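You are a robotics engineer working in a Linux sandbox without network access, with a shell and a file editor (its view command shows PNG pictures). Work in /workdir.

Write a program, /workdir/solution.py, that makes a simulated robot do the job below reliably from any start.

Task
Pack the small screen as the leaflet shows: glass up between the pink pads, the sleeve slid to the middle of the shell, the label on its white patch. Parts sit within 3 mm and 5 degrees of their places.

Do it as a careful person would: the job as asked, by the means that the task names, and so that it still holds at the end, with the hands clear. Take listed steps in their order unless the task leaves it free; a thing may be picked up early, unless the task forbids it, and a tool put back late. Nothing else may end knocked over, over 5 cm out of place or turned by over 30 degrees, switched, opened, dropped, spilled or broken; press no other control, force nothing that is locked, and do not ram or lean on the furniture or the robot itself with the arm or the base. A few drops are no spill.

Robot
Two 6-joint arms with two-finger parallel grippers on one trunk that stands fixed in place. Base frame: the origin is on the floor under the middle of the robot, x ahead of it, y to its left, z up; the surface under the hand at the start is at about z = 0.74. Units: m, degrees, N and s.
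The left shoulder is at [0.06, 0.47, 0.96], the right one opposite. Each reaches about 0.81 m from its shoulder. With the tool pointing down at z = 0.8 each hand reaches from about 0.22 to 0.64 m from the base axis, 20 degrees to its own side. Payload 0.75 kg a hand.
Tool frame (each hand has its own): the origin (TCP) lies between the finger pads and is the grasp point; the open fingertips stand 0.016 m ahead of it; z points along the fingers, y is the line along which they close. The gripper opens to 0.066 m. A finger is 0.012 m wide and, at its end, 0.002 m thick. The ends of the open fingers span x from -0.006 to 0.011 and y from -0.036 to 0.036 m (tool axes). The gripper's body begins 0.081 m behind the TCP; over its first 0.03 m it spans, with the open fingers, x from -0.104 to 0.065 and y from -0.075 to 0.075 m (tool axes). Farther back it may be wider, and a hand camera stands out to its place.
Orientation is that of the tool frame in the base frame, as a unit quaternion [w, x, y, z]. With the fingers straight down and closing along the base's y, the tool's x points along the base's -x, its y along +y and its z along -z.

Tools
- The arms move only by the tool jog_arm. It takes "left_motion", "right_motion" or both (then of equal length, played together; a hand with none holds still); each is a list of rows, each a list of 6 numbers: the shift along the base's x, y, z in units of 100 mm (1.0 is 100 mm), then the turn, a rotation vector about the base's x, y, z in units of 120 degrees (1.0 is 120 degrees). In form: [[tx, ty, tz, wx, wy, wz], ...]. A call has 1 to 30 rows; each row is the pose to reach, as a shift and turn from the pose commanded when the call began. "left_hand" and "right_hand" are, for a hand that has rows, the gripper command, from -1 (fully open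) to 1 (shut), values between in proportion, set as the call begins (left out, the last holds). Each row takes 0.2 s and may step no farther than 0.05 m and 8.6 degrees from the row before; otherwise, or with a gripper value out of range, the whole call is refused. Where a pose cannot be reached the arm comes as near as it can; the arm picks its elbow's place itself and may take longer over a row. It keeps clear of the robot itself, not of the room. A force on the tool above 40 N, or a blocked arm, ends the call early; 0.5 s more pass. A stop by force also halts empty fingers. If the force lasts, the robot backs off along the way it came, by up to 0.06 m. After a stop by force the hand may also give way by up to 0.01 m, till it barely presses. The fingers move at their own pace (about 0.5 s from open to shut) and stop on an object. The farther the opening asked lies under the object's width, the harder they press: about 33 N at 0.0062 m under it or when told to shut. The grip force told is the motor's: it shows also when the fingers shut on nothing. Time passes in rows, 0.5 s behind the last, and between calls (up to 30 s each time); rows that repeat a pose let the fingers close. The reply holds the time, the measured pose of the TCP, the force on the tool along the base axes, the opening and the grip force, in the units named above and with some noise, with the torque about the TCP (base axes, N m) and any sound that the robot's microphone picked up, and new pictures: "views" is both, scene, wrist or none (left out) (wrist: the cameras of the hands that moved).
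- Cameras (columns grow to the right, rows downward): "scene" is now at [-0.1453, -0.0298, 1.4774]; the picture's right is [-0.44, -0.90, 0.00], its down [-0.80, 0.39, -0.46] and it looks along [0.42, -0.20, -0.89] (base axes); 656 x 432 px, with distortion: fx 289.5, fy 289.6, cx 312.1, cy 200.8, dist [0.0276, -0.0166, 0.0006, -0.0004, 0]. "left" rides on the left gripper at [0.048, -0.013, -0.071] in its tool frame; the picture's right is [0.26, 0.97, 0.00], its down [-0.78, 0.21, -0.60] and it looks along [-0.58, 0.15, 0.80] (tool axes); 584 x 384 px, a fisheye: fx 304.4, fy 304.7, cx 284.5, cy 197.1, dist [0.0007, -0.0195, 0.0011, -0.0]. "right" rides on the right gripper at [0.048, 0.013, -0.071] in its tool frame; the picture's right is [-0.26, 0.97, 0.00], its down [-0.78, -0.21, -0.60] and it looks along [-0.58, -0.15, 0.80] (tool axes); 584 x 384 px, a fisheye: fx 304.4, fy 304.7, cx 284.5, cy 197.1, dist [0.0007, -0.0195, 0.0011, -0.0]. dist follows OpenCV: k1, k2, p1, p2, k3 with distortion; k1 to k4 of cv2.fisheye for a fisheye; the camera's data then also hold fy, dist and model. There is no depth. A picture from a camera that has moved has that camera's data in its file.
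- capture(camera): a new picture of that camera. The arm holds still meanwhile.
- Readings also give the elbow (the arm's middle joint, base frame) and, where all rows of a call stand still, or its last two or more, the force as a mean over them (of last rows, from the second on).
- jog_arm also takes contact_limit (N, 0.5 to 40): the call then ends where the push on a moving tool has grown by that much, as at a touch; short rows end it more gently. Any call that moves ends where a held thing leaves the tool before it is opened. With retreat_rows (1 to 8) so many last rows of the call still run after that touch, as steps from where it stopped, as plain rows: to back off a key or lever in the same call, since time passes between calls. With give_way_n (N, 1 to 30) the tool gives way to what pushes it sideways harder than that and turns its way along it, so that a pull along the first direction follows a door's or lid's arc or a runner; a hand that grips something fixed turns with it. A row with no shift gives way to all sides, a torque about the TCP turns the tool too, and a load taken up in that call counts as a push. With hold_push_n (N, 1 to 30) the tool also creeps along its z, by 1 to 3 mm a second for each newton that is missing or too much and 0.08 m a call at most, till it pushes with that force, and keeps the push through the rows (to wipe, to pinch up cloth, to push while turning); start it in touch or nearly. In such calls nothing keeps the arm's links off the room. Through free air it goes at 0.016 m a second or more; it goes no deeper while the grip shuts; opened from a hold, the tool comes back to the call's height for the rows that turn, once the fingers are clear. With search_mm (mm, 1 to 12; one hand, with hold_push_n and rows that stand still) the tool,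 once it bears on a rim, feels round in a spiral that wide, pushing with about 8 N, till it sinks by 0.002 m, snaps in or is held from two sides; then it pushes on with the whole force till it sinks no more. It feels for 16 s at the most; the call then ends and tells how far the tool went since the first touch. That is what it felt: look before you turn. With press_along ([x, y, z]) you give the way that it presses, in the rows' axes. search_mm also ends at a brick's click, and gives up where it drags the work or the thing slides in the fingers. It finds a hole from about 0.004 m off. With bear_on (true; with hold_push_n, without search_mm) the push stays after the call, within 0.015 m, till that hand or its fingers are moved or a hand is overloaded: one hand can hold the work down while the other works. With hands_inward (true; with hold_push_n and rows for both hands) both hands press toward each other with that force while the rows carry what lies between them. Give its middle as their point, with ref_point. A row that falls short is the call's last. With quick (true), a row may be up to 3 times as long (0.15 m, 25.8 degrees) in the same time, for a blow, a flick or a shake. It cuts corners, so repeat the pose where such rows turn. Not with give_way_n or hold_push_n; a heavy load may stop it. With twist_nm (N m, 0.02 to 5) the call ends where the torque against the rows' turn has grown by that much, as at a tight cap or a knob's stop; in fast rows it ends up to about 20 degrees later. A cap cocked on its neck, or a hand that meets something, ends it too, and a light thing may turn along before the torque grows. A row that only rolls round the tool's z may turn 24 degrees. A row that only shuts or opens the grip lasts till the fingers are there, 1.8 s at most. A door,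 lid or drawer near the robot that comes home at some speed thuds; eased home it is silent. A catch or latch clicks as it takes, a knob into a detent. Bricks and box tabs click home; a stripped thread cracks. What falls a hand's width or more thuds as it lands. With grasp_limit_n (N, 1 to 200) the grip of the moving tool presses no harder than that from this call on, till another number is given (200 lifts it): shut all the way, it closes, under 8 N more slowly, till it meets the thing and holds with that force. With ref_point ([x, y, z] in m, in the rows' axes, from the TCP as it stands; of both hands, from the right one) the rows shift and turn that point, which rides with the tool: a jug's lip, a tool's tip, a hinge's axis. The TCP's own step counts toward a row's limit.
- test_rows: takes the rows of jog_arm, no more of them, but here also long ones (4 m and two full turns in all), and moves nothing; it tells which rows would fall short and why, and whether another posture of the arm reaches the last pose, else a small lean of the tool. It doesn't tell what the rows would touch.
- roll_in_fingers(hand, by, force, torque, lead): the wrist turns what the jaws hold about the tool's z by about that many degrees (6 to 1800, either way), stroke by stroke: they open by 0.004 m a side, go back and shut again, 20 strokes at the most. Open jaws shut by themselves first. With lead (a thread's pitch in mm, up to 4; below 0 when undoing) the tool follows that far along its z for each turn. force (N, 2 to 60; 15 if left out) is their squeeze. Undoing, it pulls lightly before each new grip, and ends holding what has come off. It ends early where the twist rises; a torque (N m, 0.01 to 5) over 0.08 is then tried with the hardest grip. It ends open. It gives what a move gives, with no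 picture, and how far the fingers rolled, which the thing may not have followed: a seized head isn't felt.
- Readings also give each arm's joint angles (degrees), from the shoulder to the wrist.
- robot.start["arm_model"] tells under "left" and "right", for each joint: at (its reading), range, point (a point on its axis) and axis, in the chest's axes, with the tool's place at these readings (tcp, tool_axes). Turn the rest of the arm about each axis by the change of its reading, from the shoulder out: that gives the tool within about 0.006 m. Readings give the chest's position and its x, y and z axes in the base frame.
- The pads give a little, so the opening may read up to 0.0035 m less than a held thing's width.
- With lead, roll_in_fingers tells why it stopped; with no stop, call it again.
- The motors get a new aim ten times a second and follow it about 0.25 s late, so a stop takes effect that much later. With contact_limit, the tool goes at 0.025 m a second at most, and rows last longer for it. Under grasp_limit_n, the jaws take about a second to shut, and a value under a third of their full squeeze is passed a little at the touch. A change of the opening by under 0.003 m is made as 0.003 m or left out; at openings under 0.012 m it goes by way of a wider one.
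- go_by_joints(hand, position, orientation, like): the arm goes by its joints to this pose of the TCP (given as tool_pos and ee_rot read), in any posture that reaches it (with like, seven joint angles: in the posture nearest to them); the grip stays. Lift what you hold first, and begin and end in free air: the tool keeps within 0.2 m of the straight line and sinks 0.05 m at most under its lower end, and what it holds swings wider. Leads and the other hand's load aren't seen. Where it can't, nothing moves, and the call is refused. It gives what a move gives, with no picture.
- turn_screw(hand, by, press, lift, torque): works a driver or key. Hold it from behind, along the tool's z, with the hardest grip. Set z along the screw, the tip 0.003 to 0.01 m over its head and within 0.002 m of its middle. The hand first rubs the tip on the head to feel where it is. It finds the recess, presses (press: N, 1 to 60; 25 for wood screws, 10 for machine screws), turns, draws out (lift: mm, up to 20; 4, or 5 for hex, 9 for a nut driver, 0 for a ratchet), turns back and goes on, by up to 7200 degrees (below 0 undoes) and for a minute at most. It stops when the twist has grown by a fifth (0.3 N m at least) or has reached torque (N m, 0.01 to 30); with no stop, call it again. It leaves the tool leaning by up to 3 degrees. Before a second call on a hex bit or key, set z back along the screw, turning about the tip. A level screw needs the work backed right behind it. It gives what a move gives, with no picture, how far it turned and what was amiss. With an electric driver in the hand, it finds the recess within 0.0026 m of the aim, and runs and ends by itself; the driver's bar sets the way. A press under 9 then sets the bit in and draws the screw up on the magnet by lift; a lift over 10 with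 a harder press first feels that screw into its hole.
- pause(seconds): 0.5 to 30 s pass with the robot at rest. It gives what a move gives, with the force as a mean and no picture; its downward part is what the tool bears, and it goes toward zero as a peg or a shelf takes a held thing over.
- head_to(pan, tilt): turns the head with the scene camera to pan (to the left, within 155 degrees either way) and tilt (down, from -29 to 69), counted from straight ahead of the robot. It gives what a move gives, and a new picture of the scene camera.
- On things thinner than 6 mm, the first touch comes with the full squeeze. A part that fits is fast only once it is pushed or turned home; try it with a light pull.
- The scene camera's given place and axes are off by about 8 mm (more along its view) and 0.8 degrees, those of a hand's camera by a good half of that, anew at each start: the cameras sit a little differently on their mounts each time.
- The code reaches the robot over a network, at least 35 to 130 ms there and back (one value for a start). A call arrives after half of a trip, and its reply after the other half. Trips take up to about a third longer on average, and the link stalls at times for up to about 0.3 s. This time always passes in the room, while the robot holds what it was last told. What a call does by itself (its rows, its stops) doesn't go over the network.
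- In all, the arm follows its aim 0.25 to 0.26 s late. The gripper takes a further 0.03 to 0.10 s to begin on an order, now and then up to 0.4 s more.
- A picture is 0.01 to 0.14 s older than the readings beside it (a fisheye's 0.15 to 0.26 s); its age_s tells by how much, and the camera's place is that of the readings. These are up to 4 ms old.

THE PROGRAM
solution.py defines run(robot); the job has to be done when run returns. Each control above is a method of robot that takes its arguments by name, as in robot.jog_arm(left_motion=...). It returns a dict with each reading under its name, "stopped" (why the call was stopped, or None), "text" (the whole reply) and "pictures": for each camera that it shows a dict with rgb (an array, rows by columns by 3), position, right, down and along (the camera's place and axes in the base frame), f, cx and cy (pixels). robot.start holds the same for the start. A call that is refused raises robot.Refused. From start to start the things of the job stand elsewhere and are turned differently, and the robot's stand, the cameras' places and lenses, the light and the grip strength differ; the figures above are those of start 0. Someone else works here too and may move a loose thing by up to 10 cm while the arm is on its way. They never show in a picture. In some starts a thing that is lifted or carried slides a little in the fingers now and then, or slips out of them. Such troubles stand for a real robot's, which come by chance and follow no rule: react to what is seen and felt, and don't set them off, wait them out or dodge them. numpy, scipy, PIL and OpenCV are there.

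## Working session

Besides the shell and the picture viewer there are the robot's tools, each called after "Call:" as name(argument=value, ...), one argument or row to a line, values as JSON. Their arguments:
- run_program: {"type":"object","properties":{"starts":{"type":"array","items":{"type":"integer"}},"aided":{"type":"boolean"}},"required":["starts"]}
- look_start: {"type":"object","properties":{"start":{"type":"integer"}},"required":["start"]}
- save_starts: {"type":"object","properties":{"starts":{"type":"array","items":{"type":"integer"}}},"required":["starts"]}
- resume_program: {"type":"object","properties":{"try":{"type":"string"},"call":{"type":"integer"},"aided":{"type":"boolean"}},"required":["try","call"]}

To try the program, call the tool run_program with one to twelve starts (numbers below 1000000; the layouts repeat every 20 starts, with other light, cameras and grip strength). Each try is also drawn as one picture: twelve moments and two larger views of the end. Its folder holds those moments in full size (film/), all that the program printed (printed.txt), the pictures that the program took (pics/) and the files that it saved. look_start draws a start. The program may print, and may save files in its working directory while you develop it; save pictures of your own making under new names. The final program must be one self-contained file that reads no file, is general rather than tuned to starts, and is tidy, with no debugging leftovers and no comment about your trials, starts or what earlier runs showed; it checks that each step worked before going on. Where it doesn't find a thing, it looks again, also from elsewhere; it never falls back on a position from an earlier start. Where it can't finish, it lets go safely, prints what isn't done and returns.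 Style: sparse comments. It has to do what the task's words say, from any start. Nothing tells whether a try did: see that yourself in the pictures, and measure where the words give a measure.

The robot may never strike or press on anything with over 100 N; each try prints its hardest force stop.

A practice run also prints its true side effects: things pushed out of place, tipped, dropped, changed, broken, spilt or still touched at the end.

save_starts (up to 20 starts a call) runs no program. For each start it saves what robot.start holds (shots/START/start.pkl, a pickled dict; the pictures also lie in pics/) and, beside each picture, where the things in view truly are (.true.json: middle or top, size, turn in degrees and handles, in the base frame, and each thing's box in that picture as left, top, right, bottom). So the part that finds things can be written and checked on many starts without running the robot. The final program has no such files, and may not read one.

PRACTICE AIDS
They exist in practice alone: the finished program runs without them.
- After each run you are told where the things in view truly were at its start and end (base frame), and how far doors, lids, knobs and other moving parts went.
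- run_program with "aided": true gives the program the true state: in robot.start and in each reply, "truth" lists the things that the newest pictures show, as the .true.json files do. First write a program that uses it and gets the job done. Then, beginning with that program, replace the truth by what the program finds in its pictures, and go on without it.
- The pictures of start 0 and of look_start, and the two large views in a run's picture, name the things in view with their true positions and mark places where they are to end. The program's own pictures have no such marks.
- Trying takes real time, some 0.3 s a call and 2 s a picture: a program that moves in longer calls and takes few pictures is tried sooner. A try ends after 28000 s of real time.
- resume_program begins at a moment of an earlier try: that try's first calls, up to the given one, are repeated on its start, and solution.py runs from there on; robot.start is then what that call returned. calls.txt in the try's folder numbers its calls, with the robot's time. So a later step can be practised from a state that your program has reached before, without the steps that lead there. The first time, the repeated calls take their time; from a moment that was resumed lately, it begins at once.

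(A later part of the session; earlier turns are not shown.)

```bash
cd /workdir; cat src/p4_world.py
```

```text
# ---------------------------------------------------------------- what is known of the room

TABLE_AREA = (0.17, 0.72, -0.62, 0.6)
VIEWS = ((0.11, 0), (0.18, 50), (0.18, -50))
HEIGHTS = (0, 0.02, 0.032, 0.05, 0.075, 0.11, 0.16, 0.22)
DETOURS = ((0, 0), (0, 0.05), (0.05, 0), (0.05, 0.1))
AROUND = ((0, 0), (4, 0), (-4, 0), (0, 4), (0, -4))
KINDS = {"rest": REST, "pad": PAD, "screen": SCREEN, "shell": SHELL, "sleeve": SLEEVE, "block": BLOCK, "label": LABEL}


class Thing:
    def __init__(self, name, kind, slot):
        self.name, self.look, self.slot = name, kind, slot
        self.kind = self.body = KINDS[kind]
        self.thin = kind in ("pad", "screen")
        self.pose = self.home = None

    def spread(self, place, yaw):
        return spread_of(place, place, *((8, 6) if self.thin else (0.1, 0.05)), yaw)


class World:
    """A Kalman filter over both arms' errors and the things' poses, and moves that keep clear of them."""

    def __init__(self, robot):
        self.robot = robot
        self.left, self.right = self.arms = [Arm(robot, side) for side in ("left", "right")]
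        size = len(ERRORS)
        for i, arm in enumerate(self.arms):
            arm.slot = np.arange(size) + i * size
        names = ("rest", "block", "first pad", "second pad", "screen", "shell", "sleeve", "label")
        self.things = {name: Thing(name, name.split()[-1], np.arange(6) + 2 * size + 6 * i)
                       for i, name in enumerate(names)}
        self.cov = np.diag(np.r_[ERRORS, ERRORS, np.ones(6 * len(names))] ** 2)
        self.fixed, self.last_view = [(TRUNK, np.eye(4))], None

    def put(self, thing, pose, spread):
        thing.pose = pose
        self.cov[thing.slot] = self.cov[:, thing.slot] = 0
        self.cov[np.ix_(thing.slot, thing.slot)] = spread

    def let_go(self, arm, by=2):
        """What a hand held stays where the hand believed it to be."""
        thing, arm.held = arm.held, None
        pose = arm.pose @ arm.grip
        _, H = slopes(lambda x: to_twist(inv(pose) @ arm.pose_at(arm.q, arm.errors + x) @ arm.grip), len(ERRORS))
        if not thing.thin:
            pose, H[2:5] = flat(*pose[:2, 3], yaw_of(pose)), 0
        cross = H @ self.cov[arm.slot]
        self.cov[thing.slot], self.cov[:, thing.slot] = cross, cross.T
        self.cov[np.ix_(thing.slot, thing.slot)] = cross[:, arm.slot] @ H.T + thing.spread(by, by)
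        thing.pose, thing.body = pose, thing.kind if thing.kind in SQUEEZED else thing.body

    def loosen(self, thing, by):
        """Allows for a thing having slid by so many millimetres and degrees."""
        self.cov[np.ix_(thing.slot, thing.slot)] += spread_of(by, by, 0, 0, by)

    def lying(self, *but):
        return [t for t in self.things.values()
                if t.pose is not None and t not in but and all(t is not arm.held for arm in self.arms)]

    def other(self, arm):
        return self.left if arm is self.right else self.right

    def scenery(self, *but):
        return self.fixed + [(t.body, t.pose) for t in self.lying(*but)]

    def bodies(self, arm, *but):
        """Everything with a known shape, apart from an arm and what it holds."""
        found = self.scenery(*but)
        for other in self.arms:
            if other is not arm:
                found.append((hand_body(round(other.width / MM)), other.pose))
                if other.held and other.held not in but:
                    found.append((other.held.body, other.pose @ other.grip))
        return found

    # ------------------------------------------------------------ seeing

    def picture(self, arm):
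        distance, angle = gap_between(arm.last_look, arm.pose)
        kept, slot = np.exp(-distance / 0.15 - angle / 60), arm.slot[POSTURAL]
        arm.errors[POSTURAL] *= kept
        self.cov[slot] *= kept
        self.cov[:, slot] *= kept
        self.cov[slot, slot] += (1 - kept ** 2) * ERRORS[POSTURAL] ** 2
        arm.last_look = arm.pose
        self.last_view = arm.picture()
        self.other(arm).read(arm.reply)
        return self.last_view

    def aim(self, view, arm, thing, *but):
        """Prepares a view for looking at one thing: its camera's pose and what stands in the way."""
        view.pose = arm.pose @ arm.camera
        bodies = self.bodies(arm, thing, *but) + [(finger_shade(round(arm.width / MM)), arm.pose @ inv(TIP))]
        if arm.held and arm.held is not thing:
            bodies.append((arm.held.body, arm.pose @ arm.grip))
        view.blockers = [(body, inv(view.pose) @ T) for body, T in bodies]

    def relative(self, arm, thing, x):
        camera = arm.pose_at(arm.q, arm.errors + x[:-6]) @ arm.camera
        return inv(camera) @ thing.pose @ from_twist(x[-6:])

    def expect(self, arm, thing):
        """A thing's pose in the camera, and how uncertain that is."""
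        slots = np.r_[arm.slot, thing.slot]
        guess = self.relative(arm, thing, np.zeros(len(slots)))
        _, H = slopes(lambda x: to_twist(inv(guess) @ self.relative(arm, thing, x)), len(slots))
        return guess, H @ self.cov[np.ix_(slots, slots)] @ H.T

    def absorb(self, arm, thing, fit, limit=np.inf):
        """Takes a fit into the filter, unless it disagrees with it beyond the limit."""
        slots, measured = np.r_[arm.slot, thing.slot], fit.T @ from_twist(fit.rest)
        ray = inv(measured)[:3, 3]
        # Glare on the glass can shift one of the screen's edges.
        depth, tilt = (0.015, 2) if thing.kind is SCREEN else (0.003, 0.15)
        noise = 4 * inv(fit.information + inv(spread_of(300, 300, 300, 100, 100))) + spread_of(0.1, 0.1, 0.1, tilt, 0.1)
        noise[:3, :3] += depth ** 2 * np.outer(ray, ray)
        x = np.zeros(len(self.cov))
        for _ in range(3):
            miss, H = slopes(lambda d: to_twist(inv(measured) @ self.relative(arm, thing, x[slots] + d)), len(slots))
            S = H @ self.cov[np.ix_(slots, slots)] @ H.T + noise
            gain, news = self.cov[:, slots] @ H.T @ inv(S), H @ x[slots] - miss
            x = gain @ news
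        self.surprise = news @ inv(S) @ news  #dev
        if news @ inv(S) @ news > limit:
            return False
        self.cov -= gain @ S @ gain.T
        self.cov = (self.cov + self.cov.T) / 2
        for each in self.arms:
            each.errors = each.errors + x[each.slot]
        for each in self.things.values():
            if each.pose is not None:
                each.pose = each.pose @ from_twist(x[each.slot])
        return True

    def track(self, view, arm, thing, wanted):
        """Measures a thing where it is expected."""
        guess, spread = self.expect(arm, thing)
        if np.sqrt(spread[0, 0] + spread[1, 1]) > 10 * MM:
            return False
        spread = 4 * spread + spread_of(1, 1, 0.5, 0.5, 1)
        if spread[0, 0] + spread[1, 1] > (3 * MM) ** 2:
            guess = slide_search(view, thing.body, guess, 10 * MM, 6)
        fit = Fit(view, thing.body, guess, spread)
        return fit.good and (wanted or fit.quality > 0.85 and fit.count > 30) and self.absorb(arm, thing, fit, 40)

    def track_load(self, view, arm):
        """Measures how a thing sits between the fingers, where it may have slid and swung."""
        self.aim(view, arm, arm.held)
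        body, guess = arm.held.body, inv(view.pose) @ arm.pose @ arm.grip
        spread = np.diag(np.r_[np.array([3, 0.6, 3]) * MM, np.array([1, 4, 1]) * DEG] ** 2)
        if not arm.held.thin:
            spread = spread_of(1.5, 0.6, 0.3, 0.4, 1)
        fits = []
        for drop, swing in itertools.product((0, 4), (0, 8, -8, 16, -16)) if arm.held.thin else [(0, 0)]:
            start = guess @ shift(z=-drop * MM) @ turn("y", swing)
            fits.append(Fit(view, body, slide_search(view, body, start, 10 * MM, 0) if swing else start, spread,
                            (12, 8, 5, 3, 2, 2)))
            if fits[-1].good and fits[-1].quality > 0.92:
                break
        fit = max(fits, key=lambda f: f.good * f.quality)
        if fit.good:
            arm.grip = inv(arm.pose) @ view.pose @ fit.T
        return fit.good

    def places(self, view, thing, area, least):
        """Where in an area the picture looks like the thing, and no twin of it is known to be."""
        yaws = range(-90, 91, 6) if thing.look == "block" else range(0, 180, 6)
        twins = [t.pose[:2, 3] for t in self.lying(thing) if t.look == thing.look]
        return [flat(x, y, yaw, TABLE_Z + thing.thin * 0.01)
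                for score, x, y, yaw in candidates(view, thing.look, area, 3, yaws)
                if score > least and all(norm(twin - (x, y)) > 0.045 for twin in twins)]

    def resting(self, thing, T):
        """How a thin part comes to lie at a pose's place: as low as the things under it allow."""
        eye, place = shift(*T[:2, 3], 3), T[:3, 3]
        for _ in range(2):
            points = carry(T, np.mgrid[-48:48:49j, -24:24:25j, 0:1].reshape(3, -1).T * MM)
            rays = unit(points - eye[:3, 3])
            depth = np.min([body.cast(inv(eye) @ there, rays)[0] for body, there in self.scenery(thing)], 0)
            heights = np.maximum(eye[2, 3] + depth * rays[:, 2], TABLE_Z)
            along, across = (points - place).T[:2].T.dot(flat(0, 0, yaw_of(T))[:2, :2]).T
            z, pitch, roll = linprog([1, 0, 0], -np.c_[np.ones(len(rays)), along, across], -heights, bounds=(-1, 1)).x
            T = flat(*place[:2], yaw_of(T), z) @ turn("y", -np.arctan(pitch) / DEG) @ turn("x", np.arctan(roll) / DEG)
        return T

    def search(self, view, arm, thing):
        """Looks for a thing anywhere in the picture."""
        x, y = carry(view.pose, [0, 0, 0.15])[:2]
        for pose in self.places(view, thing, (x - 0.22, x + 0.22, y - 0.22, y + 0.22), 0.45):
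            if thing.pose is not None and thing.look != "block" and pose[:2, 0] @ thing.pose[:2, 0] < 0:
                pose = pose @ HALF_TURN
            starts, spread = [pose], spread_of(8, 8, 8, 5, 6)
            if thing.thin:
                starts = [self.resting(thing, pose @ shift(dx * MM, dy * MM)) for dx, dy in AROUND]
                spread = spread_of(8, 8, 2, 2, 6)
            fits = [(Fit(view, thing.body, slide_search(view, thing.body, inv(view.pose) @ T, 10 * MM, 6), spread,
                         (9, 7, 5, 3, 2, 2)), T) for T in starts]
            for f, T in fits: note('      hyp', sv(T), 'q %.2f n %d' % (f.quality, f.count), sv(view.pose @ f.T))  #dev
            merits = [fit.good * fit.quality - gap_between(T, view.pose @ fit.T)[1] / 200 for fit, T in fits]
            fit, pose = fits[np.argmax(merits)]
            if fit.good and fit.count > 30:
                if thing.thin:
                    self.put(thing, pose, spread_of(50, 50, 1.5, 2, 20))
                elif thing.pose is not None and self.absorb(arm, thing, fit, 25):
                    return True
                else:
                    self.put(thing, pose, thing.spread(50, 20))
                return self.absorb(arm, thing, fit)
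        return False

    def look(self, arm, *wanted):
        """Takes a picture and measures what it shows. Tells whether the wanted things were among it."""
        view, missing = self.picture(arm), []
        if arm.held in wanted and not self.track_load(view, arm):
            missing.append(arm.held)
        for thing in self.lying(*wanted) + [t for t in wanted if t is not arm.held]:
            self.aim(view, arm, thing)
            if thing.pose is not None:
                middle = carry(inv(view.pose), thing.pose[:3, 3])
                near = norm(middle) < 0.3 and view.within(view.pixels(middle), -60)
                if (near or thing in wanted) and self.track(view, arm, thing, thing in wanted):
                    continue
            if thing in wanted and not self.search(view, arm, thing):
                self.loosen(thing, 3)
                if thing.pose is None or not self.track(view, arm, thing, True):
                    missing.append(thing)
        return not missing

    def refine(self, arm, thing):
        """Measures a hand's load against the little that shows of a thing under it."""
        view = self.picture(arm)
        self.track_load(view, arm)
        self.aim(view, arm, thing)
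        guess, spread = self.expect(arm, thing)
        fit = Fit(view, thing.body, guess, 4 * spread + spread_of(1, 1, 0.3, 0.2, 0.3), (5, 3, 2, 2))
        return fit.quality > 0.7 and self.absorb(arm, thing, fit, 25)

    def calibrate(self, arm):
        """Finds the camera's seat from the fingers in its pictures."""
        for yaw in (0, 40, -40):
            arm.go(self.parking(arm) @ turn("z", yaw), 0.04)
            shots = []
            for width in (0.045, 0.02, OPEN):
                arm.open_to(width)
                shots.insert(0, (arm.picture(), arm.width))
            mount, quality = fit_mount(shots, arm.given_mount)
            if quality > 0.7:
                arm.mount = mount
                return
        raise Trouble(f"the {arm.side} camera does not show its fingers")

    # ------------------------------------------------------------ moving

    @staticmethod
    def parking(arm):
        return shift(0.27, 0, 0.01) @ arm.base @ DOWN

    def room(self, arm, T, width=None, but=(), bodies=None, wary=0.0):
        """The clearance that a hand, with its load, has to spare at a pose."""
        hand = hand_body(round((arm.width if width is None else width) / MM))
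        local = np.vstack([hand.points, hand.corners])
        need = np.minimum(0.1 * norm(local * [1, 0, 1], axis=1) - 0.5 * MM, 0.01)
        if arm.held and arm.held not in but:
            load = carry(arm.grip, arm.held.body.points[::3])
            local, need = np.vstack([local, load]), np.r_[need, np.full(len(load), 4 * MM)]
        points = carry(T, local)
        spare = min((points[:, 2] - TABLE_Z - need).min() + 1.5 * MM, 0.66 - np.abs(points[:, 1]).max())
        for body, there in self.bodies(arm, *but) if bodies is None else bodies:
            body = BULKS.get(body, body)
            if body.distance(there, T[:3, 3]) < 0.28:
                spare = min(spare, (body.distance(there, points) - need).min(),
                            hand.distance(T, carry(there, body.corners)).min())
        # The robot keeps clear of its trunk by its own reckoning.
        q = arm.angles_for(T)
        reckoned = T if q is None else chain(arm.base, q)[-1] @ TIP
        return min(spare, TRUNK.distance(inv(reckoned), local).min() - arm.trunk_gap - wary)

    def is_clear(self, arm, start, goal):
        path, least = arm.line(start, goal, 0.025), min(-4, arm.ease(arm.pose) - 3)
        return bool(path) and all(self.room(arm, T) > 3 * MM and arm.ease(T) > least
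                                  for T in [start, *map(arm.pose_at, path)])

    def route(self, arm, goal):
        """Stops that lead up as far as needed, across, and down; round about, where the hand has no room to turn."""
        detours = [shift(ahead, -inward * np.sign(arm.base[1, 3])) for ahead, inward in DETOURS]
        for first, last, height in itertools.product(detours, detours, HEIGHTS):
            start, end = (shift(z=max(TABLE_Z + height - T[2, 3], 0)) @ T for T in (arm.pose, goal))
            stops = [start, first @ start, last @ end, end]
            if (arm.keeps_posture(arm.pose, start) and arm.keeps_posture(end, goal)
                    and all(self.is_clear(arm, *leg) for leg in zip(stops, stops[1:]))):
                return stops + [goal]
        return None

    def travel(self, arm, goal, pace=0.04):
        stops = self.route(arm, goal)
        if stops is None:
            raise Trouble(f"the {arm.side} arm has no free way")
        for T in stops:
            if not is_near(arm.pose, T, 3 * MM, 0.75):
                arm.go(T, pace)

    def park(self, arm):
        self.travel(arm, self.parking(arm))

    def viewpoint(self, arm, point, height, yaw, bodies=None):
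        """A pose in reach, near the given yaw, from which a point is seen between the fingers."""
        outward = np.arctan2(*(point - arm.base[:3, 3])[1::-1]) / DEG
        for lean, swing in itertools.product((0, 15, 30, 45), (0, 30, -30, 60, -60, 90, -90)):
            T = (shift(*point) @ turn("z", outward) @ turn("y", -lean) @ turn("z", yaw + swing - outward)
                 @ shift(-0.35 * height, 0, height) @ DOWN)
            if arm.ease(T) > 4 and self.room(arm, T, bodies=bodies) > 0.015:
                return T
        return None

    def view_from(self, arm, point, height, yaw, *wanted):
        self.park(self.other(arm))
        T = self.viewpoint(arm, point, height, yaw)
        if T is None:
            return False
        self.travel(arm, T)
        return self.look(arm, *wanted)

    def by_distance(self, T):
        return sorted(self.arms, key=lambda arm: norm((T - arm.base)[:2, 3]))

    def survey(self, *wanted):
        """Rough places of things, from the head's camera."""
        for arm in self.arms:
            if not arm.held:
                self.park(arm)
        view = View(self.robot.head_to(pan=0, tilt=52)["pictures"]["scene"])
        view.blockers = [(body, inv(view.pose) @ T) for body, T in self.bodies(None, *self.things.values())]
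        if len(self.fixed) == 1:
            score, x, y, yaw = candidates(view, "leaflet", (0.4, 0.76, -0.4, 0.4), 1, range(-72, 73, 4), 5 * MM)[0]
            if score > 0.6:
                self.fixed.append((LEAFLET, flat(x, y, yaw)))
                view.blockers.append((LEAFLET, inv(view.pose) @ flat(x, y, yaw)))
        for thing in wanted:
            thing.pose = None
        for thing in wanted:
            for pose in self.places(view, thing, TABLE_AREA, 0.64)[:1]:
                self.put(thing, pose, thing.spread(20, 6))

    def find(self, thing, by=None):
        """Measures a thing from above: where it was, around there, then wherever it may be."""
        last = thing.pose
        for _ in range(2):
            if thing.pose is not None:
                nearest, point = self.by_distance(thing.pose)[0], thing.pose[:3, 3].copy()
                for arm, (height, yaw) in itertools.product(dict.fromkeys((by or nearest, nearest)), VIEWS):
                    if self.view_from(arm, point, height, yaw, thing):
                        return
            self.survey(thing)
        for x, y in itertools.product((0.26, 0.45), np.arange(-0.5, 0.55, 0.2)):
            if self.view_from(self.by_distance(shift(x, y))[0], np.array([x, y, TABLE_Z]), 0.2, 0, thing):
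                return
        self.put(thing, last, thing.spread(20, 10))
        raise Trouble(f"the {thing.name} is nowhere to be seen")
```

```bash
cd /workdir; cat src/p1_geometry.py; cat dev/hook.py; cat dev/res.py dev/y14.py dev/q12.py dev/q13.py dev/n.sh
```

```text
"""Packs the small screen: pad, screen and pad into the shell, the sleeve over it, the label on top.

Parts are located by fitting their outlines to the hand cameras' pictures. The same fits calibrate
the arms' joint offsets, and the fingers in view calibrate the cameras' mounts.
"""
import collections
import contextlib
import functools
import itertools

import cv2
import numpy as np
from scipy.optimize import linprog
from scipy.spatial import ConvexHull
from scipy.spatial.transform import Rotation

MM = 0.001
DEG = np.pi / 180
TABLE_Z = 0.74
inv = np.linalg.inv
norm = np.linalg.norm


class Trouble(Exception):
    """A step that cannot go on as planned."""


# ---------------------------------------------------------------- geometry

def shift(x=0.0, y=0.0, z=0.0):
    T = np.eye(4)
    T[:3, 3] = x, y, z
    return T


def turn(axis, degrees):
    c, s = np.cos(degrees * DEG), np.sin(degrees * DEG)
    i, j = {"x": (1, 2), "y": (2, 0), "z": (0, 1)}[axis]
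    T = np.eye(4)
    T[i, i], T[i, j], T[j, i], T[j, j] = c, -s, s, c
    return T


HALF_TURN = turn("z", 180)


def flat(x, y, yaw, z=TABLE_Z):
    return shift(x, y, z) @ turn("z", yaw)


def yaw_of(T):
    return np.arctan2(T[1, 0], T[0, 0]) / DEG


def tilt_of(T):
    return np.arccos(np.clip(T[2, 2], -1, 1)) / DEG


def from_twist(x):
    T = shift(*x[:3])
    T[:3, :3] = cv2.Rodrigues(np.array(x[3:], float))[0]
    return T


def to_twist(T):
    return np.r_[T[:3, 3], Rotation.from_matrix(T[:3, :3]).as_rotvec()]


def carry(T, points):
    return np.asarray(points) @ T[:3, :3].T + T[:3, 3]


def unit(v):
    return v / (norm(v, axis=-1, keepdims=True) + 1e-12)


def slopes(f, size, step=1e-6):
    """Value and Jacobian of f at zero."""
    value = f(np.zeros(size))
    return value, np.array([(f(step * d) - value) / step for d in np.eye(size)]).T


def box(x0, x1, y0, y1, z0, z1):
    return np.array(list(itertools.product((x0, x1), (y0, y1), (z0, z1))), float)


def rounded(half_x, half_y, radius, z0, z1):
    cut = radius * 0.6
    return np.vstack([box(-half_x, half_x, cut - half_y, half_y - cut, z0, z1),
                      box(cut - half_x, half_x - cut, -half_y, half_y, z0, z1)])


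class Body:
    """Convex pieces (corners in mm, each with a colour) and points along their edges."""

    def __init__(self, pieces, gap=3):
        self.planes, points, tangents = [], [], []
        self.colours = np.array([colour for _, colour in pieces] + [GROUND])
        self.corners = np.vstack([corners for corners, _ in pieces]) * MM
        for corners, _ in pieces:
            hull = ConvexHull(corners)
            planes = np.unique(hull.equations.round(6), axis=0)
            self.planes.append(planes * [1, 1, 1, MM])
            touch = np.abs(corners @ planes[:, :3].T + planes[:, 3]) < 0.01
            for i, j in itertools.combinations(hull.vertices, 2):
                edge = corners[j] - corners[i]
                if (touch[i] & touch[j]).sum() > 1 and norm(edge) > 4.5:
                    n = int(np.ceil(norm(edge) / gap))
                    points += [corners[i] + edge * (k + 0.5) / n for k in range(n)]
                    tangents += [unit(edge)] * n
        self.points, self.tangents = np.array(points) * MM, np.array(tangents)

    def cast(self, T, rays):
        """Depth and colour where the rays of a camera meet the body, which it sees at T."""
        eye, rays = inv(T)[:3, 3], rays @ T[:3, :3]
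        depths = []
        for planes in self.planes:
            rate = rays @ planes[:, :3].T + 1e-12
            t = -(planes[:, :3] @ eye + planes[:, 3]) / rate
            enter, leave = np.where(rate < 0, t, 0).max(1), np.where(rate > 0, t, FAR).min(1)
            depths.append(np.where(enter < leave, enter, FAR + 1))
        depths = np.array(depths + [np.full(len(rays), FAR)])
        return depths.min(0), self.colours[depths.argmin(0)]

    def distance(self, T, points):
        """A lower bound of the distance of the points from the body at T."""
        local = carry(inv(T), points)
        return np.min([(local @ p[:, :3].T + p[:, 3]).max(-1) for p in self.planes], axis=0)


# ---------------------------------------------------------------- the things, each with its origin under its middle

FAR = 9.0
GROUND, GREY, PINK, DARK, BLACK, NAVY, LINER, WHITE, FILLING = range(9)
FLOOR, PAD_H, SCREEN_H, SHELL_H, SLEEVE_H, BLOCK_H = np.array([2, 4, 3.6, 14, 17.2, 45.2]) * MM
SHELL_HALF, SLEEVE_HALF, LABEL_HALF, LABEL_FREE = np.array([56.8, 48, 25, 36]) * MM


def shell_body(level):
    """The shell, filled up to a level."""
    pieces = [(box(-16.9, 16.9, -24.3, 24.3, 0, 1.7), GREY)]
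    if level > FLOOR:
        pieces.append((box(-49.9, 49.9, -25.3, 25.3, 1.6, level / MM), FILLING))
    nose = np.vstack([box(49.8, 52.6, -28.13, 28.13, 0, 14), box(56.85, 56.85, -25.7, 25.7, 4, 11.7)[:4]])
    for end in (1, -1):
        pieces += [(nose * [end, 1, 1], GREY), (box(16.9, 49.8, -25.2, 25.2, 0, 1.7) * [end, 1, 1], GREY)]
        pieces += [(box(16.9, 49.8, 25.2, 28.13, 0, 14) * [end, side, 1], GREY) for side in (1, -1)]
    return Body(pieces)


def pad_body(width):
    return Body([(box(-49, 49, -width / MM / 2, width / MM / 2, 2.2, 3), PINK)], gap=2)


def sleeve_body(width):
    scale = [1, width / MM / 59.7, 1]
    return Body([(box(-48, 48, -29.85, 29.85, 0, 17) * scale, DARK),
                 (box(-28.9, 28.9, -18.1, 18.1, 16, 17.02) * scale, WHITE)])


SHELL, SLEEVE = shell_body(FLOOR), sleeve_body(0.0597)
# The pads' and the screen's edges are rounded, so their outlines lie a little below their tops.
PAD = pad_body(0.049)
SCREEN = Body([(rounded(49, 24.4, 5, 2.3, 2.6), BLACK), (box(-37.25, 37.25, -24.42, 24.42, 2.28, 2.62), NAVY)], gap=2)
# No finger gets under a thin part.
BULKS = dict.fromkeys((PAD, SCREEN), Body([(box(-49, 49, -24.5, 24.5, -20, 3.6), DARK)]))
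SQUEEZED = {PAD: pad_body, SLEEVE: sleeve_body}
REST = Body([(box(-65.2, 65.2, -145, 145, 0, 3.5), DARK)]
            + [(box(x - 3.5, x + 3.5, -139.5, 139.5, 3.5, 14), DARK) for x in (-27, 27)], gap=5)
BLOCK = Body([(np.vstack([rounded(34.7, 34.7, 2.8, 1.6, 43), box(-32, 32, -32, 32, 0, 45)]), DARK),
              (box(-33, 32.8, -30, 30, 44, 45.1), LINER), (box(-52, -2, -13, 13, 45.05, 45.3), WHITE)])
# The label's origin is where it is pinched.
LABEL = Body([(box(-14, 36, -13, 13, -0.1, 0.1), GREY)], gap=1.5)
LEAFLET = Body([(np.vstack([box(0, 200, -215, 215, 0, 1), box(135, 160, -215, 215, 268, 269)]), WHITE)], gap=50)
TRUNK = Body([(box(-300, 165, -630, 630, 755, 835), DARK)]
             + [(box(-30, 135, y - 75, y + 75, 835, 915), DARK) for y in (-470, 470)], gap=500)

TIP = shift(3.5 * MM, 0, 15.7 * MM)
OPEN = 0.066


@functools.lru_cache(None)
def hand_body(opening):
    """The gripper about its fingertips, for an opening in mm."""
    tip = np.vstack([box(-2, 9, 0, 2, 16, 16)[::2], box(-24, 24, 0, 22, -42, -42)[::2]])
    pieces = [piece + [0, opening / 2, 0] for piece in (tip, box(-25, 30, 0, 26, -78, -36))]
    pieces += [piece * [1, -1, 1] for piece in pieces]
    pieces += [box(-23, 23, -76, 76, -102, -76), box(-36, 28, -32, 32, -225, -100),
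               box(-110, -36, -25, 25, -132, -93), box(22, 65, -27, 27, -90, -62)]
    return Body([(piece - TIP[:3, 3] / MM, DARK) for piece in pieces], gap=14)


@functools.lru_cache(None)
def finger_shade(opening):
    """What the fingers may hide from their own camera."""
    tip = np.vstack([box(-3, 10, -0.7, 3, 17, 17)[::2], box(-27, 28, 0, 30, -50, -50)[::2], [[20, 23, -30]]])
    pieces = [piece + [0, opening / 2, 0] for piece in (tip, box(-20, 30, 0, 42, -80, -32))]
    return Body([(piece * [1, side, 1], DARK) for piece in pieces for side in (1, -1)], gap=100)


import pickle, time, traceback, os
LOG = []; FITS = []; REPLAY = globals().get('REPLAY')
class Rec:
    def __init__(s, r):
        s.r = r; s.start = r.start; s.Refused = r.Refused; s.n = globals().get("CALL0", 0); LOG.append(('start', {}, r.start))
    def __getattr__(s, n):
        def f(**k):
            o = getattr(s.r, n)(**k); s.n += 1; LOG.append((n, k, o)); return o
        return f
def note(*a):
    with open('notes.txt', 'a') as f: print('[%d]' % REC.n, *a, file=f)
def sv(T): return '(%.1f %.1f %.1f | %.1f %.1f %.1f)' % (*T[:3, 3] * 1000, *Rotation.from_matrix(T[:3, :3]).as_euler('xyz', degrees=True))
_fit = Fit.__init__
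def _fit2(s, view, body, guess, *a, **k):
    _fit(s, view, body, guess, *a, **k)
    if hasattr(s, 'pixels'): FITS.append((REC.n, s.pixels, s.hits, s.good))
    World.lastfit = s
Fit.__init__ = _fit2
_absorb = World.absorb
def _absorb2(s, arm, thing, fit, *a, **k):
    before = thing.pose; cam = arm.pose @ arm.camera; m = cam @ fit.T @ from_twist(fit.rest)
    ok = _absorb(s, arm, thing, fit, *a, **k)
    LOG.append(('fit', dict(side=arm.side, name=thing.name, T=fit.T, n=REC.n, ok=ok, q=arm.q, cam=arm.camera, width=arm.width, pose=thing.pose), None))
    note('   ', arm.side[0], thing.name.ljust(10), 'q %.2f n %3d d %3.0f chi %5.1f' % (fit.quality, fit.count, norm(fit.T[:3, 3]) * 1000, s.surprise), 'inn', sv(inv(before) @ m), sv(thing.pose) if ok else 'REJECTED')
    return ok
World.absorb = _absorb2
_tl = World.track_load
def _tl2(s, view, holder):
    g = holder.grip; ok = _tl(s, view, holder); f = World.lastfit
    note('    load', holder.held.name, 'q %.2f n %d' % (f.quality, f.count), 'inn', sv(inv(g) @ holder.grip), 'grip', sv(inv(holder.grip)) if ok else 'FAILED')
    return ok
World.track_load = _tl2
_settle = Arm.settle
def _settle2(s, goal, *a, **k):
    n = REC.n; ok = _settle(s, goal, *a, **k)
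    note('    settle', s.side[0], REC.n - n, 'off', sv(inv(goal) @ s.pose))
    return ok
Arm.settle = _settle2
_sink = Arm.sink_to
def _sink2(s, h):
    n = REC.n; p = s.pose; _sink(s, h)
    note('    sink', s.side[0], REC.n - n, 'off %.1f' % ((s.pose[2, 3] - h) * 1000), 'moved', sv(inv(p) @ s.pose))
Arm.sink_to = _sink2
_open = Arm.open_to
def _open2(s, width, *a, **k):
    p = s.pose; _open(s, width, *a, **k)
    note('    open', s.side[0], '%.1f -> %.1f f %.1f' % (width * 1000, s.width * 1000, s.squeeze), 'moved', (s.pose - p)[:3, 3] * 1000)
Arm.open_to = _open2
_look = World.look
def _look2(s, arm, *wanted):
    ok = _look(s, arm, *wanted)
    cam = arm.pose @ arm.camera
    LOG.append(('dev', dict(kind='look', n=REC.n, side=arm.side, width=arm.width, cam=cam, tip=arm.pose, wanted=[t.name for t in wanted], poses={t.name: t.pose for t in s.lying()}), None))
    note('look', arm.side, [t.name for t in wanted], 'ok' if ok else 'MISSING q %.2f n %d' % (World.lastfit.quality, World.lastfit.count), sv(arm.pose), 'dq', arm.errors[:6], 'z %.1f' % (arm.errors[6] * 1000))
    return ok
World.look = _look2
_run = run
def run(robot):
    global REC
    np.set_printoptions(precision=2, suppress=True, linewidth=170)
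    REC = Rec(robot)
    try: _run(REC)
    except Exception: note(traceback.format_exc()); print(traceback.format_exc()[-700:])
    finally: pickle.dump(LOG, open('log.pkl', 'wb')); pickle.dump(FITS, open('fits.pkl', 'wb'))
_refine = World.refine
def _refine2(s, arm, thing):
    ok = _refine(s, arm, thing)
    if not ok: note('    refine failed q %.2f n %d' % (World.lastfit.quality, World.lastfit.count))
    return ok
World.refine = _refine2
def snapshot(w):
    arms={a.side:{k:(v.name if k=='held' and v else v) for k,v in vars(a).items() if k not in('robot','reply')} for a in w.arms}
    things=[{k:v for k,v in vars(t).items() if k not in('kind','body')} for t in w.things.values()]
    rest={k:v for k,v in vars(w).items() if isinstance(v,(np.ndarray,float,int,bool,np.floating)) or v is None or k=='lean'}
    return pickle.dumps(dict(arms=arms,things=things,rest=rest,fixed=[T for b,T in w.fixed],parts=[list(w.things.values()).index(p) for p in w.parts]))
SNAPS={}
_look3=World.look
def _look4(s,arm,*wanted):
    ok=_look3(s,arm,*wanted); SNAPS[REC.n]=snapshot(s); return ok
World.look=_look4
_run3=run
def run(robot):
    try: _run3(robot)
    finally: pickle.dump(SNAPS,open('snaps.pkl','wb'))
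# res.py RUN CALL codefile : builds solution.py that goes on from the world state at that call (a look)
import sys,pickle,base64,zlib,glob,os,subprocess
d=glob.glob('/workdir/runs/'+sys.argv[1])[0]; call=int(sys.argv[2])
if os.path.exists(d+'/snaps.pkl'):
    S=pickle.load(open(d+'/snaps.pkl','rb')); assert call in S,sorted(S); blob=S[call]
else:
    from replay import *
    G,loc=replay(sys.argv[1],call+1); h=open('/workdir/dev/hook.py').read(); exec(h[h.index('def snapshot'):h.index('SNAPS={}')],G); blob=G['snapshot'](loc['run']['w'])
open('/workdir/dev/xr.py','w').write('''

import base64,zlib,pickle
CALL0=%d
STATE=pickle.loads(zlib.decompress(base64.b64decode(%r)))
def restore(robot):
    def init(s,robot,side): s.trunk_gap=0.011; vars(s).update(STATE['arms'][side]); s.robot=robot
    Arm.__init__=init; w=Job(robot); T=list(w.things.values())
    for t,d in zip(T,STATE['things']): vars(t).update(d)
    vars(w).update(STATE['rest']); w.last_view=None; w.parts=[T[i] for i in STATE['parts']]
    w.fixed=list(zip((TRUNK,LEAFLET),STATE['fixed'])); w.shell.body=shell_body(w.level)
    for a in w.arms:
        if a.held: a.held=[t for t in T if t.name==a.held][0]
    return w
'''%(call,base64.b64encode(zlib.compress(blob)))+open('/workdir/dev/'+sys.argv[3]).read())
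print(subprocess.run('./build.sh dev/xr.py dev/hook.py',shell=True,cwd='/workdir',capture_output=True,text=True).stdout)
def run(robot):
    job=restore(robot)
    for step in (job.bring_label,job.lay_label,job.smooth,lambda: job.slide((2.2, 2.2, 2.5)),job.inspect):
        job.attempt(step,3)
    job.withdraw()
import pickle,sys,numpy as np,cv2
rows=[]
for a in sys.argv[1:]:
    run,n0=a.split(':'); n0=int(n0)
    L=[l for l in pickle.load(open('../runs/%s/log.pkl'%run,'rb')) if l[0] not in('dev','fit')]
    ims=[]
    for n in range(n0,len(L)):
        if L[n][0]=='capture' and 'right' in L[n][2]['pictures']:
            im=np.array(L[n][2]['pictures']['right']['rgb'])[20:330,110:470].copy(); im=cv2.resize(im,(480,413),interpolation=cv2.INTER_CUBIC); cv2.putText(im,'%s %d'%(run,n),(2,14),0,0.5,(255,255,0),1); ims.append(im)
            if len(ims)==4: break
    rows.append(np.hstack(ims))
cv2.imwrite('../v/a.png',np.vstack(rows)[...,::-1])
from w1 import *
import sys,re
for run in sys.argv[1:]:
    N=open('../runs/%s/notes.txt'%run).read()
    m=re.search(r'\[(\d+)\] pinch (\d+) \[(-?\d+), (-?\d+)\]',N); slope,sw,fl=map(int,m.groups()[1:])
    n0=[int(x) for x in re.findall(r'\[(\d+)\] look right \[.block',N) if int(x)>int(m[1])][1]
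    w,L=load(run,n0); right=w.right; hold=pinch(sw,fl)
    print(run,slope,sw,fl,re.search(r'label q.*',N)[0][:50])
    for n in range(n0+1,n0+17):
        r=L[n][2]
        if 'right_tool_pos' not in r: continue
        right.read(r); F=inv(w.block.pose@TAB@shift(2*MM))@right.pose@inv(hold)@shift(z=-right.width/2)
        end=np.array([-16*MM,0,0]); loc=carry(inv(F),end)
        print('   ',n,L[n][0][:3],'w %.0f'%(right.width*1000),'tip',np.round(F[:3,3]*1000,1),'gap %.1f depth %.1f'%(loc[2]*1000,-loc[0]*1000))
    if '-p' in sys.argv[0:1]: continue
    for mg in (4,2,0): 
        P=w.pinches(mg); print('  margin',mg,[p for p in P if p[0]<65][:12],'->',list(itertools.islice(w.peelings(w.patch(),P,mg),4)))
#!/bin/bash
# n.sh run a b : notes between calls a and b, compact
awk -v a=${2:-0} -v b=${3:-99999} '{n=substr($1,2)+0; if ($1 ~ /^\[/) p=(n>=a && n<=b); if (p) print}' /workdir/runs/$1/notes.txt | grep -vE '^\[[0-9]*\] look.* ok | rest  |open . 66' | sed -E 's/ +/ /g; s/ dq .*//' | cut -c1-135
```

```bash
cd /workdir; cat src/p2_vision.py
```

```text
# ---------------------------------------------------------------- pictures

# A view's fourth channel tells how green a pixel is, and is blind to the step from pink to grey.
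LIGHT, MAGENTA, RED, BLUE, GREEN = np.array([[1 / 3, 1 / 3, 1 / 3, 0], [0.5, -1, 0.5, 0], [1, -1, 0, 0], [-1, 0, 1, 0],
                                             [0, 0, 0, 1]])
# For the colours inside and outside an edge: the channel that falls across it, and the least fall.
EDGES = {(GREY, GROUND): (-GREEN, 3.5), (PINK, GROUND): (RED, 12), (DARK, GROUND): (-LIGHT, 10),
         (BLACK, GROUND): (-LIGHT, 5), (NAVY, GROUND): (-LIGHT, 5), (NAVY, BLACK): (BLUE, 3.5),
         (WHITE, DARK): (LIGHT, 25), (LINER, DARK): (LIGHT, 25), (WHITE, GROUND): (LIGHT, 15),
         (WHITE, LINER): (BLUE, 9)}


def ramp(x, low, high):
    return np.clip((x - low) / (high - low), 0, 1)


class View:
    """A picture, its lens, and its camera's pose in the base frame."""

    def __init__(self, picture):
        rgb = cv2.GaussianBlur(np.asarray(picture["rgb"], np.float32), (0, 0), 0.7)
        green = np.maximum(-(rgb @ MAGENTA[:3]), 0) * 150 / (rgb.mean(-1) + 40)
        self.image = np.dstack([rgb, green]).astype(np.float32)
        self.focal = np.array([picture["f"], picture.get("fy", picture["f"])])
        self.centre = np.array([picture["cx"], picture["cy"]])
        self.fisheye = picture.get("model") == "fisheye"
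        self.angles = np.linspace(0, 1.5 if self.fisheye else 1.02, 1500)
        r = self.angles if self.fisheye else np.tan(self.angles)
        terms = list(picture.get("dist", []))[:4 if self.fisheye else 2]
        self.radii = r * (1 + sum(k * r ** (2 * i + 2) for i, k in enumerate(terms)))
        u, _, vt = np.linalg.svd(np.c_[picture["right"], picture["down"], picture["along"]])
        self.pose = shift(*picture["position"])
        self.pose[:3, :3] = u @ vt
        self.blockers = []
        self._colours = None

    def pixels(self, points):
        off_axis = np.arctan2(norm(points[..., :2], axis=-1), points[..., 2])
        radius = np.interp(off_axis, self.angles, self.radii, right=FAR)
        return unit(points[..., :2]) * radius[..., None] * self.focal + self.centre

    def rays(self, pixels):
        plane = (pixels - self.centre) / self.focal
        off_axis = np.interp(norm(plane, axis=-1), self.radii, self.angles)[..., None]
        return np.concatenate([unit(plane) * np.sin(off_axis), np.cos(off_axis)], -1)

    def within(self, pixels, margin=4):
        height, width = self.image.shape[:2]
        inside = (pixels > margin).all(-1) & (pixels < [width - 1 - margin, height - 1 - margin]).all(-1)
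        return inside & (norm(pixels - self.centre, axis=-1) < 285) if self.fisheye else inside

    def sample(self, pixels, image=None):
        u, v = np.moveaxis(pixels.astype(np.float32), -1, 0)
        return cv2.remap(self.image if image is None else image, u, v, cv2.INTER_LINEAR,
                         borderMode=cv2.BORDER_REPLICATE)

    def sees(self, points):
        """Which points (camera frame) lie in the picture with no known body before them."""
        seen = self.within(self.pixels(points))
        for body, T in self.blockers:
            seen[seen] = body.cast(T, unit(points[seen]))[0] > norm(points[seen], axis=-1) - MM
        return seen

    def colour(self, name):
        """How well each pixel fits a colour, judged against the green of the table."""
        if self._colours is None:
            logs = np.log(self.image + 8)
            green, lit = -(logs @ MAGENTA), self.image[..., 1] > 45
            level = np.percentile(cv2.blur(green, (7, 7))[lit], 96) if lit.any() else 0.2
            table = lit & (cv2.blur(green, (7, 7)) > 0.65 * level)
            base = np.median(logs[table], 0) if table.any() else np.log([100, 125, 110, 30])
            logs = logs - base
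            light, red = logs @ LIGHT, logs @ RED
            grey = logs @ MAGENTA / max(-(base @ MAGENTA), 0.1)
            yellow = -(logs @ BLUE)
            pink = ramp(red, 0.25, 0.42) * ramp(grey, 1.2, 1.7) * ramp(yellow, 0.9, 0.7) * ramp(light, -0.6, -0.4)
            table = ramp(grey, 0.6, 0.35) * ramp(light, -0.9, -0.6) * ramp(yellow, 0.3, 0.2)
            bright = ramp(light, 0.1, 0.3) * (1 - pink)
            self._colours = {
                "pink": pink, "table": table, "bright": bright,
                "dark": ramp(light, 0.1, -0.1) * (1 - table) * (1 - pink),
                "black": ramp(light, -0.65, -1.0),
                "navy": ramp(-yellow, 0.08, 0.2) * ramp(light, -0.2, -0.5),
                "grey": ramp(grey, 0.4, 0.65) * ramp(light, -0.35, -0.1) * (1 - pink)}
            self._colours = {k: v.astype(np.float32) for k, v in self._colours.items()}
        return self._colours[name]

    def flatten(self, T, xs, ys):
        """The brightness of a plane at T (camera frame), between limits in mm, at two pixels a millimetre."""
        grid = np.stack(np.meshgrid(np.arange(*xs, 0.5), np.arange(*ys, 0.5), [0], indexing="ij"), -1)[:, :, 0] * MM
        light = (self.sample(self.pixels(carry(T, grid))) @ LIGHT).astype(np.float32)
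        return cv2.GaussianBlur(light, (0, 0), 1.2) - cv2.GaussianBlur(light, (0, 0), 8)

    def share(self, name, points):
        """The share of the visible points (camera frame) that show a colour, and how many are visible."""
        points = points[self.sees(points)]
        if not len(points):
            return 0.0, 0
        return float(self.sample(self.pixels(points)[None], self.colour(name)).mean()), len(points)


def find_edges(view, pixels, normals, channels, least, reach):
    """Where the channels fall most along the normals, within reach pixels, and whether they fall enough."""
    steps = np.arange(-reach - 2, reach + 2.01, 0.5)
    across = pixels[:, None] + steps[:, None] * normals[:, None]
    along = (normals[:, ::-1] * [-1, 1])[:, None]
    profile = sum(view.sample(across + k * along) for k in (-1, 0, 1)) / 3
    change = profile[:, :-6] - profile[:, 6:]
    fall = np.einsum("nsc,nc->ns", change, channels)
    peak = (fall[:, 1:-1] >= fall[:, 2:]) & (fall[:, 1:-1] > fall[:, :-2])
    k = (fall[:, 1:-1] * peak * np.exp(-0.5 * (steps[4:-4] / reach) ** 2)).argmax(1)
    rows = np.arange(len(k))
    found = peak[rows, k] & (fall[rows, k + 1] > least)
    # Hue is blurred in these pictures, so the exact place comes from the whole change of colour.
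    steep = np.einsum("nsc,nc->ns", profile[:, :-2] - profile[:, 2:], change[rows, k + 1])
    k = k + 1 + steep[rows[:, None], k[:, None] + np.arange(1, 6)].argmax(1)
    before, at, after = steep[rows, k - 1], steep[rows, k], steep[rows, k + 1]
    offset = steps[k + 1] + np.clip(0.25 * (before - after) / np.minimum(before - 2 * at + after, -1e-6), -0.3, 0.3)
    return pixels + np.where(found, offset, 0)[:, None] * normals, found


def outline(view, body, T):
    """The body's visible colour edges: points, pixels, outward normals, channels and least falls."""
    seen = carry(T, body.points)
    pixels, depth = view.pixels(seen), norm(seen, axis=1)
    normals = unit(view.pixels(carry(T, body.points + 0.1 * MM * body.tangents)) - pixels)[:, ::-1] * [-1, 1]
    keep = view.within(pixels) & (body.cast(T, unit(seen))[0] > depth - MM)
    points, pixels, normals, depth = body.points[keep], pixels[keep], normals[keep], depth[keep]
    far_a, a, b, far_b = (body.cast(T, view.rays(pixels + k * normals))[1] for k in (-1.5, -0.15, 0.15, 1.5))
    pairs = list(zip(np.maximum(a, b), np.minimum(a, b)))
    keep = (far_a == a) & (far_b == b) & np.array([pair in EDGES for pair in pairs], bool)
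    for other, there in view.blockers:
        for k in (-3, 3):
            behind = other.cast(there, view.rays(pixels + k * normals))[0]
            keep &= behind > np.where(np.maximum(a, b) == GREY, FAR - 1, depth - MM)
    normals = np.where((a < b)[:, None], -normals, normals)
    rules = [EDGES[pair] for pair, kept in zip(pairs, keep) if kept]
    return (points[keep], pixels[keep], normals[keep],
            np.array([r[0] for r in rules]).reshape(-1, 4), np.array([r[1] for r in rules]))


def slide_search(view, body, T, reach, swing):
    """The pose near T, slid and turned in its own plane, whose outline has most edges under it."""
    points, _, normals, channels, least = outline(view, body, T)
    if len(points) < 12:
        return T
    pixel = norm(T[:3, 3]) / view.focal[0]
    step = max(2.5 * pixel, reach / 16)
    grid = np.mgrid[-reach:reach + step / 2:step, -reach:reach + step / 2:step, 0:1].reshape(3, -1).T
    side = normals * max(2.5, step / pixel)
    best, best_score = T, -np.inf
    for yaw in np.arange(-swing, swing + 1, 3):
        pixels = view.pixels(carry(T, carry(turn("z", yaw), points) + grid[:, None]))
        fall = ((view.sample(pixels - side) - view.sample(pixels + side)) * channels).sum(-1) / least
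        score = (np.clip(fall, -0.5, 2) * view.within(pixels)).sum(1)
        if score.max() > best_score:
            best, best_score = T @ shift(*grid[score.argmax()]) @ turn("z", yaw), score.max()
    return best


class Fit:
    """A body's pose in a camera's frame, fitted to the edges near a guess with the given covariance."""

    def __init__(self, view, body, guess, spread, reaches=(7, 5, 3, 2, 2)):
        self.T, self.good, self.quality, self.count = guess, False, 0.0, 0
        prior = inv(spread)
        for reach in reaches:
            points, pixels, normals, channels, least = outline(view, body, self.T)
            if len(points) < 12:
                self.quality = 0.0
                return
            edges, found = find_edges(view, pixels, normals, channels, least, reach)
            for _ in range(3):
                miss, J = slopes(lambda x: ((view.pixels(carry(self.T @ from_twist(x), points)) - edges)
                                            * normals).sum(1), 6)
                weight = found / ((0.25 * reach) ** 2 + miss ** 2)
                self.information = J.T @ (J * weight[:, None])
                pull = J.T @ (weight * miss)
                off = to_twist(inv(guess) @ self.T)
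                self.T = self.T @ from_twist(-np.linalg.solve(self.information + prior, pull + prior @ off))
            close = np.maximum(1, 0.45 * MM * view.focal[0] / norm(carry(self.T, points), axis=1))
            self.pixels, self.hits = pixels, found & (np.abs(miss) < close)  #dev
            self.quality, self.count = (found & (np.abs(miss) < close)).mean(), len(points)
        self.good = self.count > 16 and self.quality > (0.65 if self.count > 30 else 0.85)
        # The step that the edges alone would still ask for, free of the prior's pull.
        self.rest = -np.linalg.solve(self.information + 0.01 * prior, pull)


def spread_of(x, y, z, tilt, yaw):
    return np.diag(np.array([x * MM, y * MM, z * MM, tilt * DEG, tilt * DEG, yaw * DEG]) ** 2)


# A look is a height and zones: colours, weight, outer and inner rectangle (x0, x1, y0, y1 in mm).
def centred(half_x, half_y):
    return -half_x, half_x, -half_y, half_y


LOOKS = {
    "pad": (0.012, [(("pink",), 1, centred(46, 22), None), (("pink",), -0.8, centred(62, 38), centred(53, 29))]),
    "screen": (0.012, [(("black", "navy"), 1, centred(46, 22), None),
                       (("black", "navy"), -0.8, centred(60, 36), centred(53, 29)),
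                       (("pink", "table"), -0.6, centred(46, 22), None)]),
    "shell": (0.008, [(("grey",), 1, centred(52, 23), None), (("table",), 0.7, centred(75, 47), centred(65, 37))]),
    "loaded": (0.010, [(("grey", "pink", "black", "navy"), 0.6, centred(52, 23), None),
                       (("grey",), 0.5, centred(56, 28), centred(50, 25)),
                       (("table",), 0.7, centred(75, 47), centred(65, 37))]),
    "sleeve": (SLEEVE_H, [(("bright",), 0.8, centred(26, 15), None), (("dark",), 1, centred(46, 28), centred(33, 21)),
                          (("table",), 0.4, centred(72, 54), centred(62, 44))]),
    "block": (BLOCK_H, [(("bright",), 1, centred(29, 29), None), (("bright",), 0.3, (-50, -36, -10, 10), None),
                        (("bright",), -0.8, centred(48, 48), centred(37, 37)),
                        (("dark",), 0.15, centred(48, 48), centred(35, 35))]),
    "rest": (0.008, [(("dark", "pink"), 1, centred(60, 140), None),
                     (("table",), 0.6, centred(90, 170), centred(74, 154))]),
    "leaflet": (0.0, [(("grey",), 1, (8, 90, -200, 200), None), (("table",), 1, (-40, -10, -200, 200), None),
                      (("table",), 0.5, (0, 40, -290, 290), (-10, 50, -240, 240))]),
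}


def candidates(view, look, area, count=1, yaws=range(0, 180, 6), cell=2.5 * MM):
    """The best places for a look in the picture, seen from above: (score, x, y, yaw)."""
    height, zones = LOOKS[look]
    half = int(max(np.hypot(*np.abs(z[2]).reshape(2, 2).max(1)) for z in zones) * MM / cell) + 1
    xs = np.arange(area[0] - half * cell, area[1] + half * cell, cell)
    ys = np.arange(area[2] - half * cell, area[3] + half * cell, cell)
    ground = np.stack(np.meshgrid(xs, ys, [TABLE_Z + height], indexing="ij"), -1)[:, :, 0]
    seen = carry(inv(view.pose), ground)
    pixels, known = view.pixels(seen), view.sees(seen) & (norm(seen, axis=-1) < (0.45 if view.fisheye else 2))
    maps = [(2 * view.sample(pixels, np.max([view.colour(c) for c in z[0]], 0)) - 1) * known for z in zones]
    kernel = np.stack(np.mgrid[-half:half + 1, -half:half + 1], -1) * cell / MM
    scores = []
    for yaw in yaws:
        x, y = np.moveaxis(kernel @ turn("z", yaw)[:2, :2], -1, 0)
        total = 0
        for (_, weight, *rectangles), image in zip(zones, maps):
            outer, inner = (np.zeros(x.shape, bool) if r is None else (x > r[0]) & (x < r[1]) & (y > r[2]) & (y < r[3])
                            for r in rectangles)
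            mask = (outer & ~inner).astype(np.float32)
            total = total + cv2.matchTemplate(image.astype(np.float32), mask, cv2.TM_CCORR) * weight / mask.sum()
        scores.append(total / sum(abs(z[1]) for z in zones))
    best, best_yaw = np.max(scores, 0), np.argmax(scores, 0)
    xs, ys, found = xs[half:-half], ys[half:-half], []
    for _ in range(count):
        i, j = np.unravel_index(best.argmax(), best.shape)
        found.append((float(best[i, j]), xs[i], ys[j], yaws[best_yaw[i, j]]))
        best[np.hypot(xs[:, None] - xs[i], ys - ys[j]) < 0.04] = -1
    return found


# Straight outline edges of a finger (mm, y from its gripping face): tip, far side, back.
FINGER_EDGES = (((6.2, 0, 16.03), (0.6, 0, 15.61), 6, 1), ((-2.83, 0.41, 11.38), (-21.85, 5.72, -40.96), 25, 1),
                ((9.12, 3.15, 12.97), (16.37, 19.0, -23.24), 25, -1))


def fit_mount(shots, nominal):
    """The camera's pose in the tool frame, from its views of the fingers: [(view, opening)]."""
    points = np.vstack([np.linspace(a, b, n) for a, b, n, _ in FINGER_EDGES]) * MM
    tangents = np.vstack([[unit(np.subtract(b, a))] * n for a, b, n, _ in FINGER_EDGES]) * 0.1 * MM
    outward = np.concatenate([[side * sign] * n for side in (1, -1) for _, _, n, sign in FINGER_EDGES])

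    def edges_of(view, width, mount, offset=0):
        one = points + offset + [0, width / 2, 0]
        return view.pixels(carry(inv(mount), np.vstack([one, one * [1, -1, 1]])))

    def normals_of(view, width, mount):
        ahead = edges_of(view, width, mount, tangents) - edges_of(view, width, mount)
        return unit(ahead)[:, ::-1] * [-1, 1] * outward[:, None]

    def contrast(mount):
        view, width = shots[0]
        pixels = edges_of(view, width, mount)[None]
        return np.minimum((view.sample(pixels + side) - view.sample(pixels - side)) @ LIGHT, 30).sum()

    side = 4 * normals_of(*shots[0], nominal)
    grid = np.mgrid[-10:11:2, -10:11:2, -18:19:3].reshape(3, -1).T * MM
    mount = max((nominal @ shift(*d) for d in grid), key=contrast)
    prior = inv(spread_of(3, 3, 6.5, 0.3, 0.3))
    for reach in (10, 6, 4, 2, 2):
        marks = []
        for view, width in shots:
            pixels, normals = edges_of(view, width, mount), normals_of(view, width, mount)
            edges, found = find_edges(view, pixels, normals, np.tile(-LIGHT, (len(pixels), 1)), 16, reach)
            marks.append((edges, normals, found & view.within(pixels)))
        found = np.concatenate([m[2] for m in marks])
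        for _ in range(3):
            miss, J = slopes(lambda x: np.concatenate([((edges_of(*shot, mount @ from_twist(x)) - m[0]) * m[1]).sum(1)
                                                       for shot, m in zip(shots, marks)]), 6)
            weight = found / ((0.2 * reach) ** 2 + miss ** 2)
            pull = J.T @ (weight * miss) + prior @ to_twist(inv(nominal) @ mount)
            mount = mount @ from_twist(-np.linalg.solve(J.T @ (J * weight[:, None]) + prior, pull))
    return mount, (found & (np.abs(miss) < 0.7)).mean()
```

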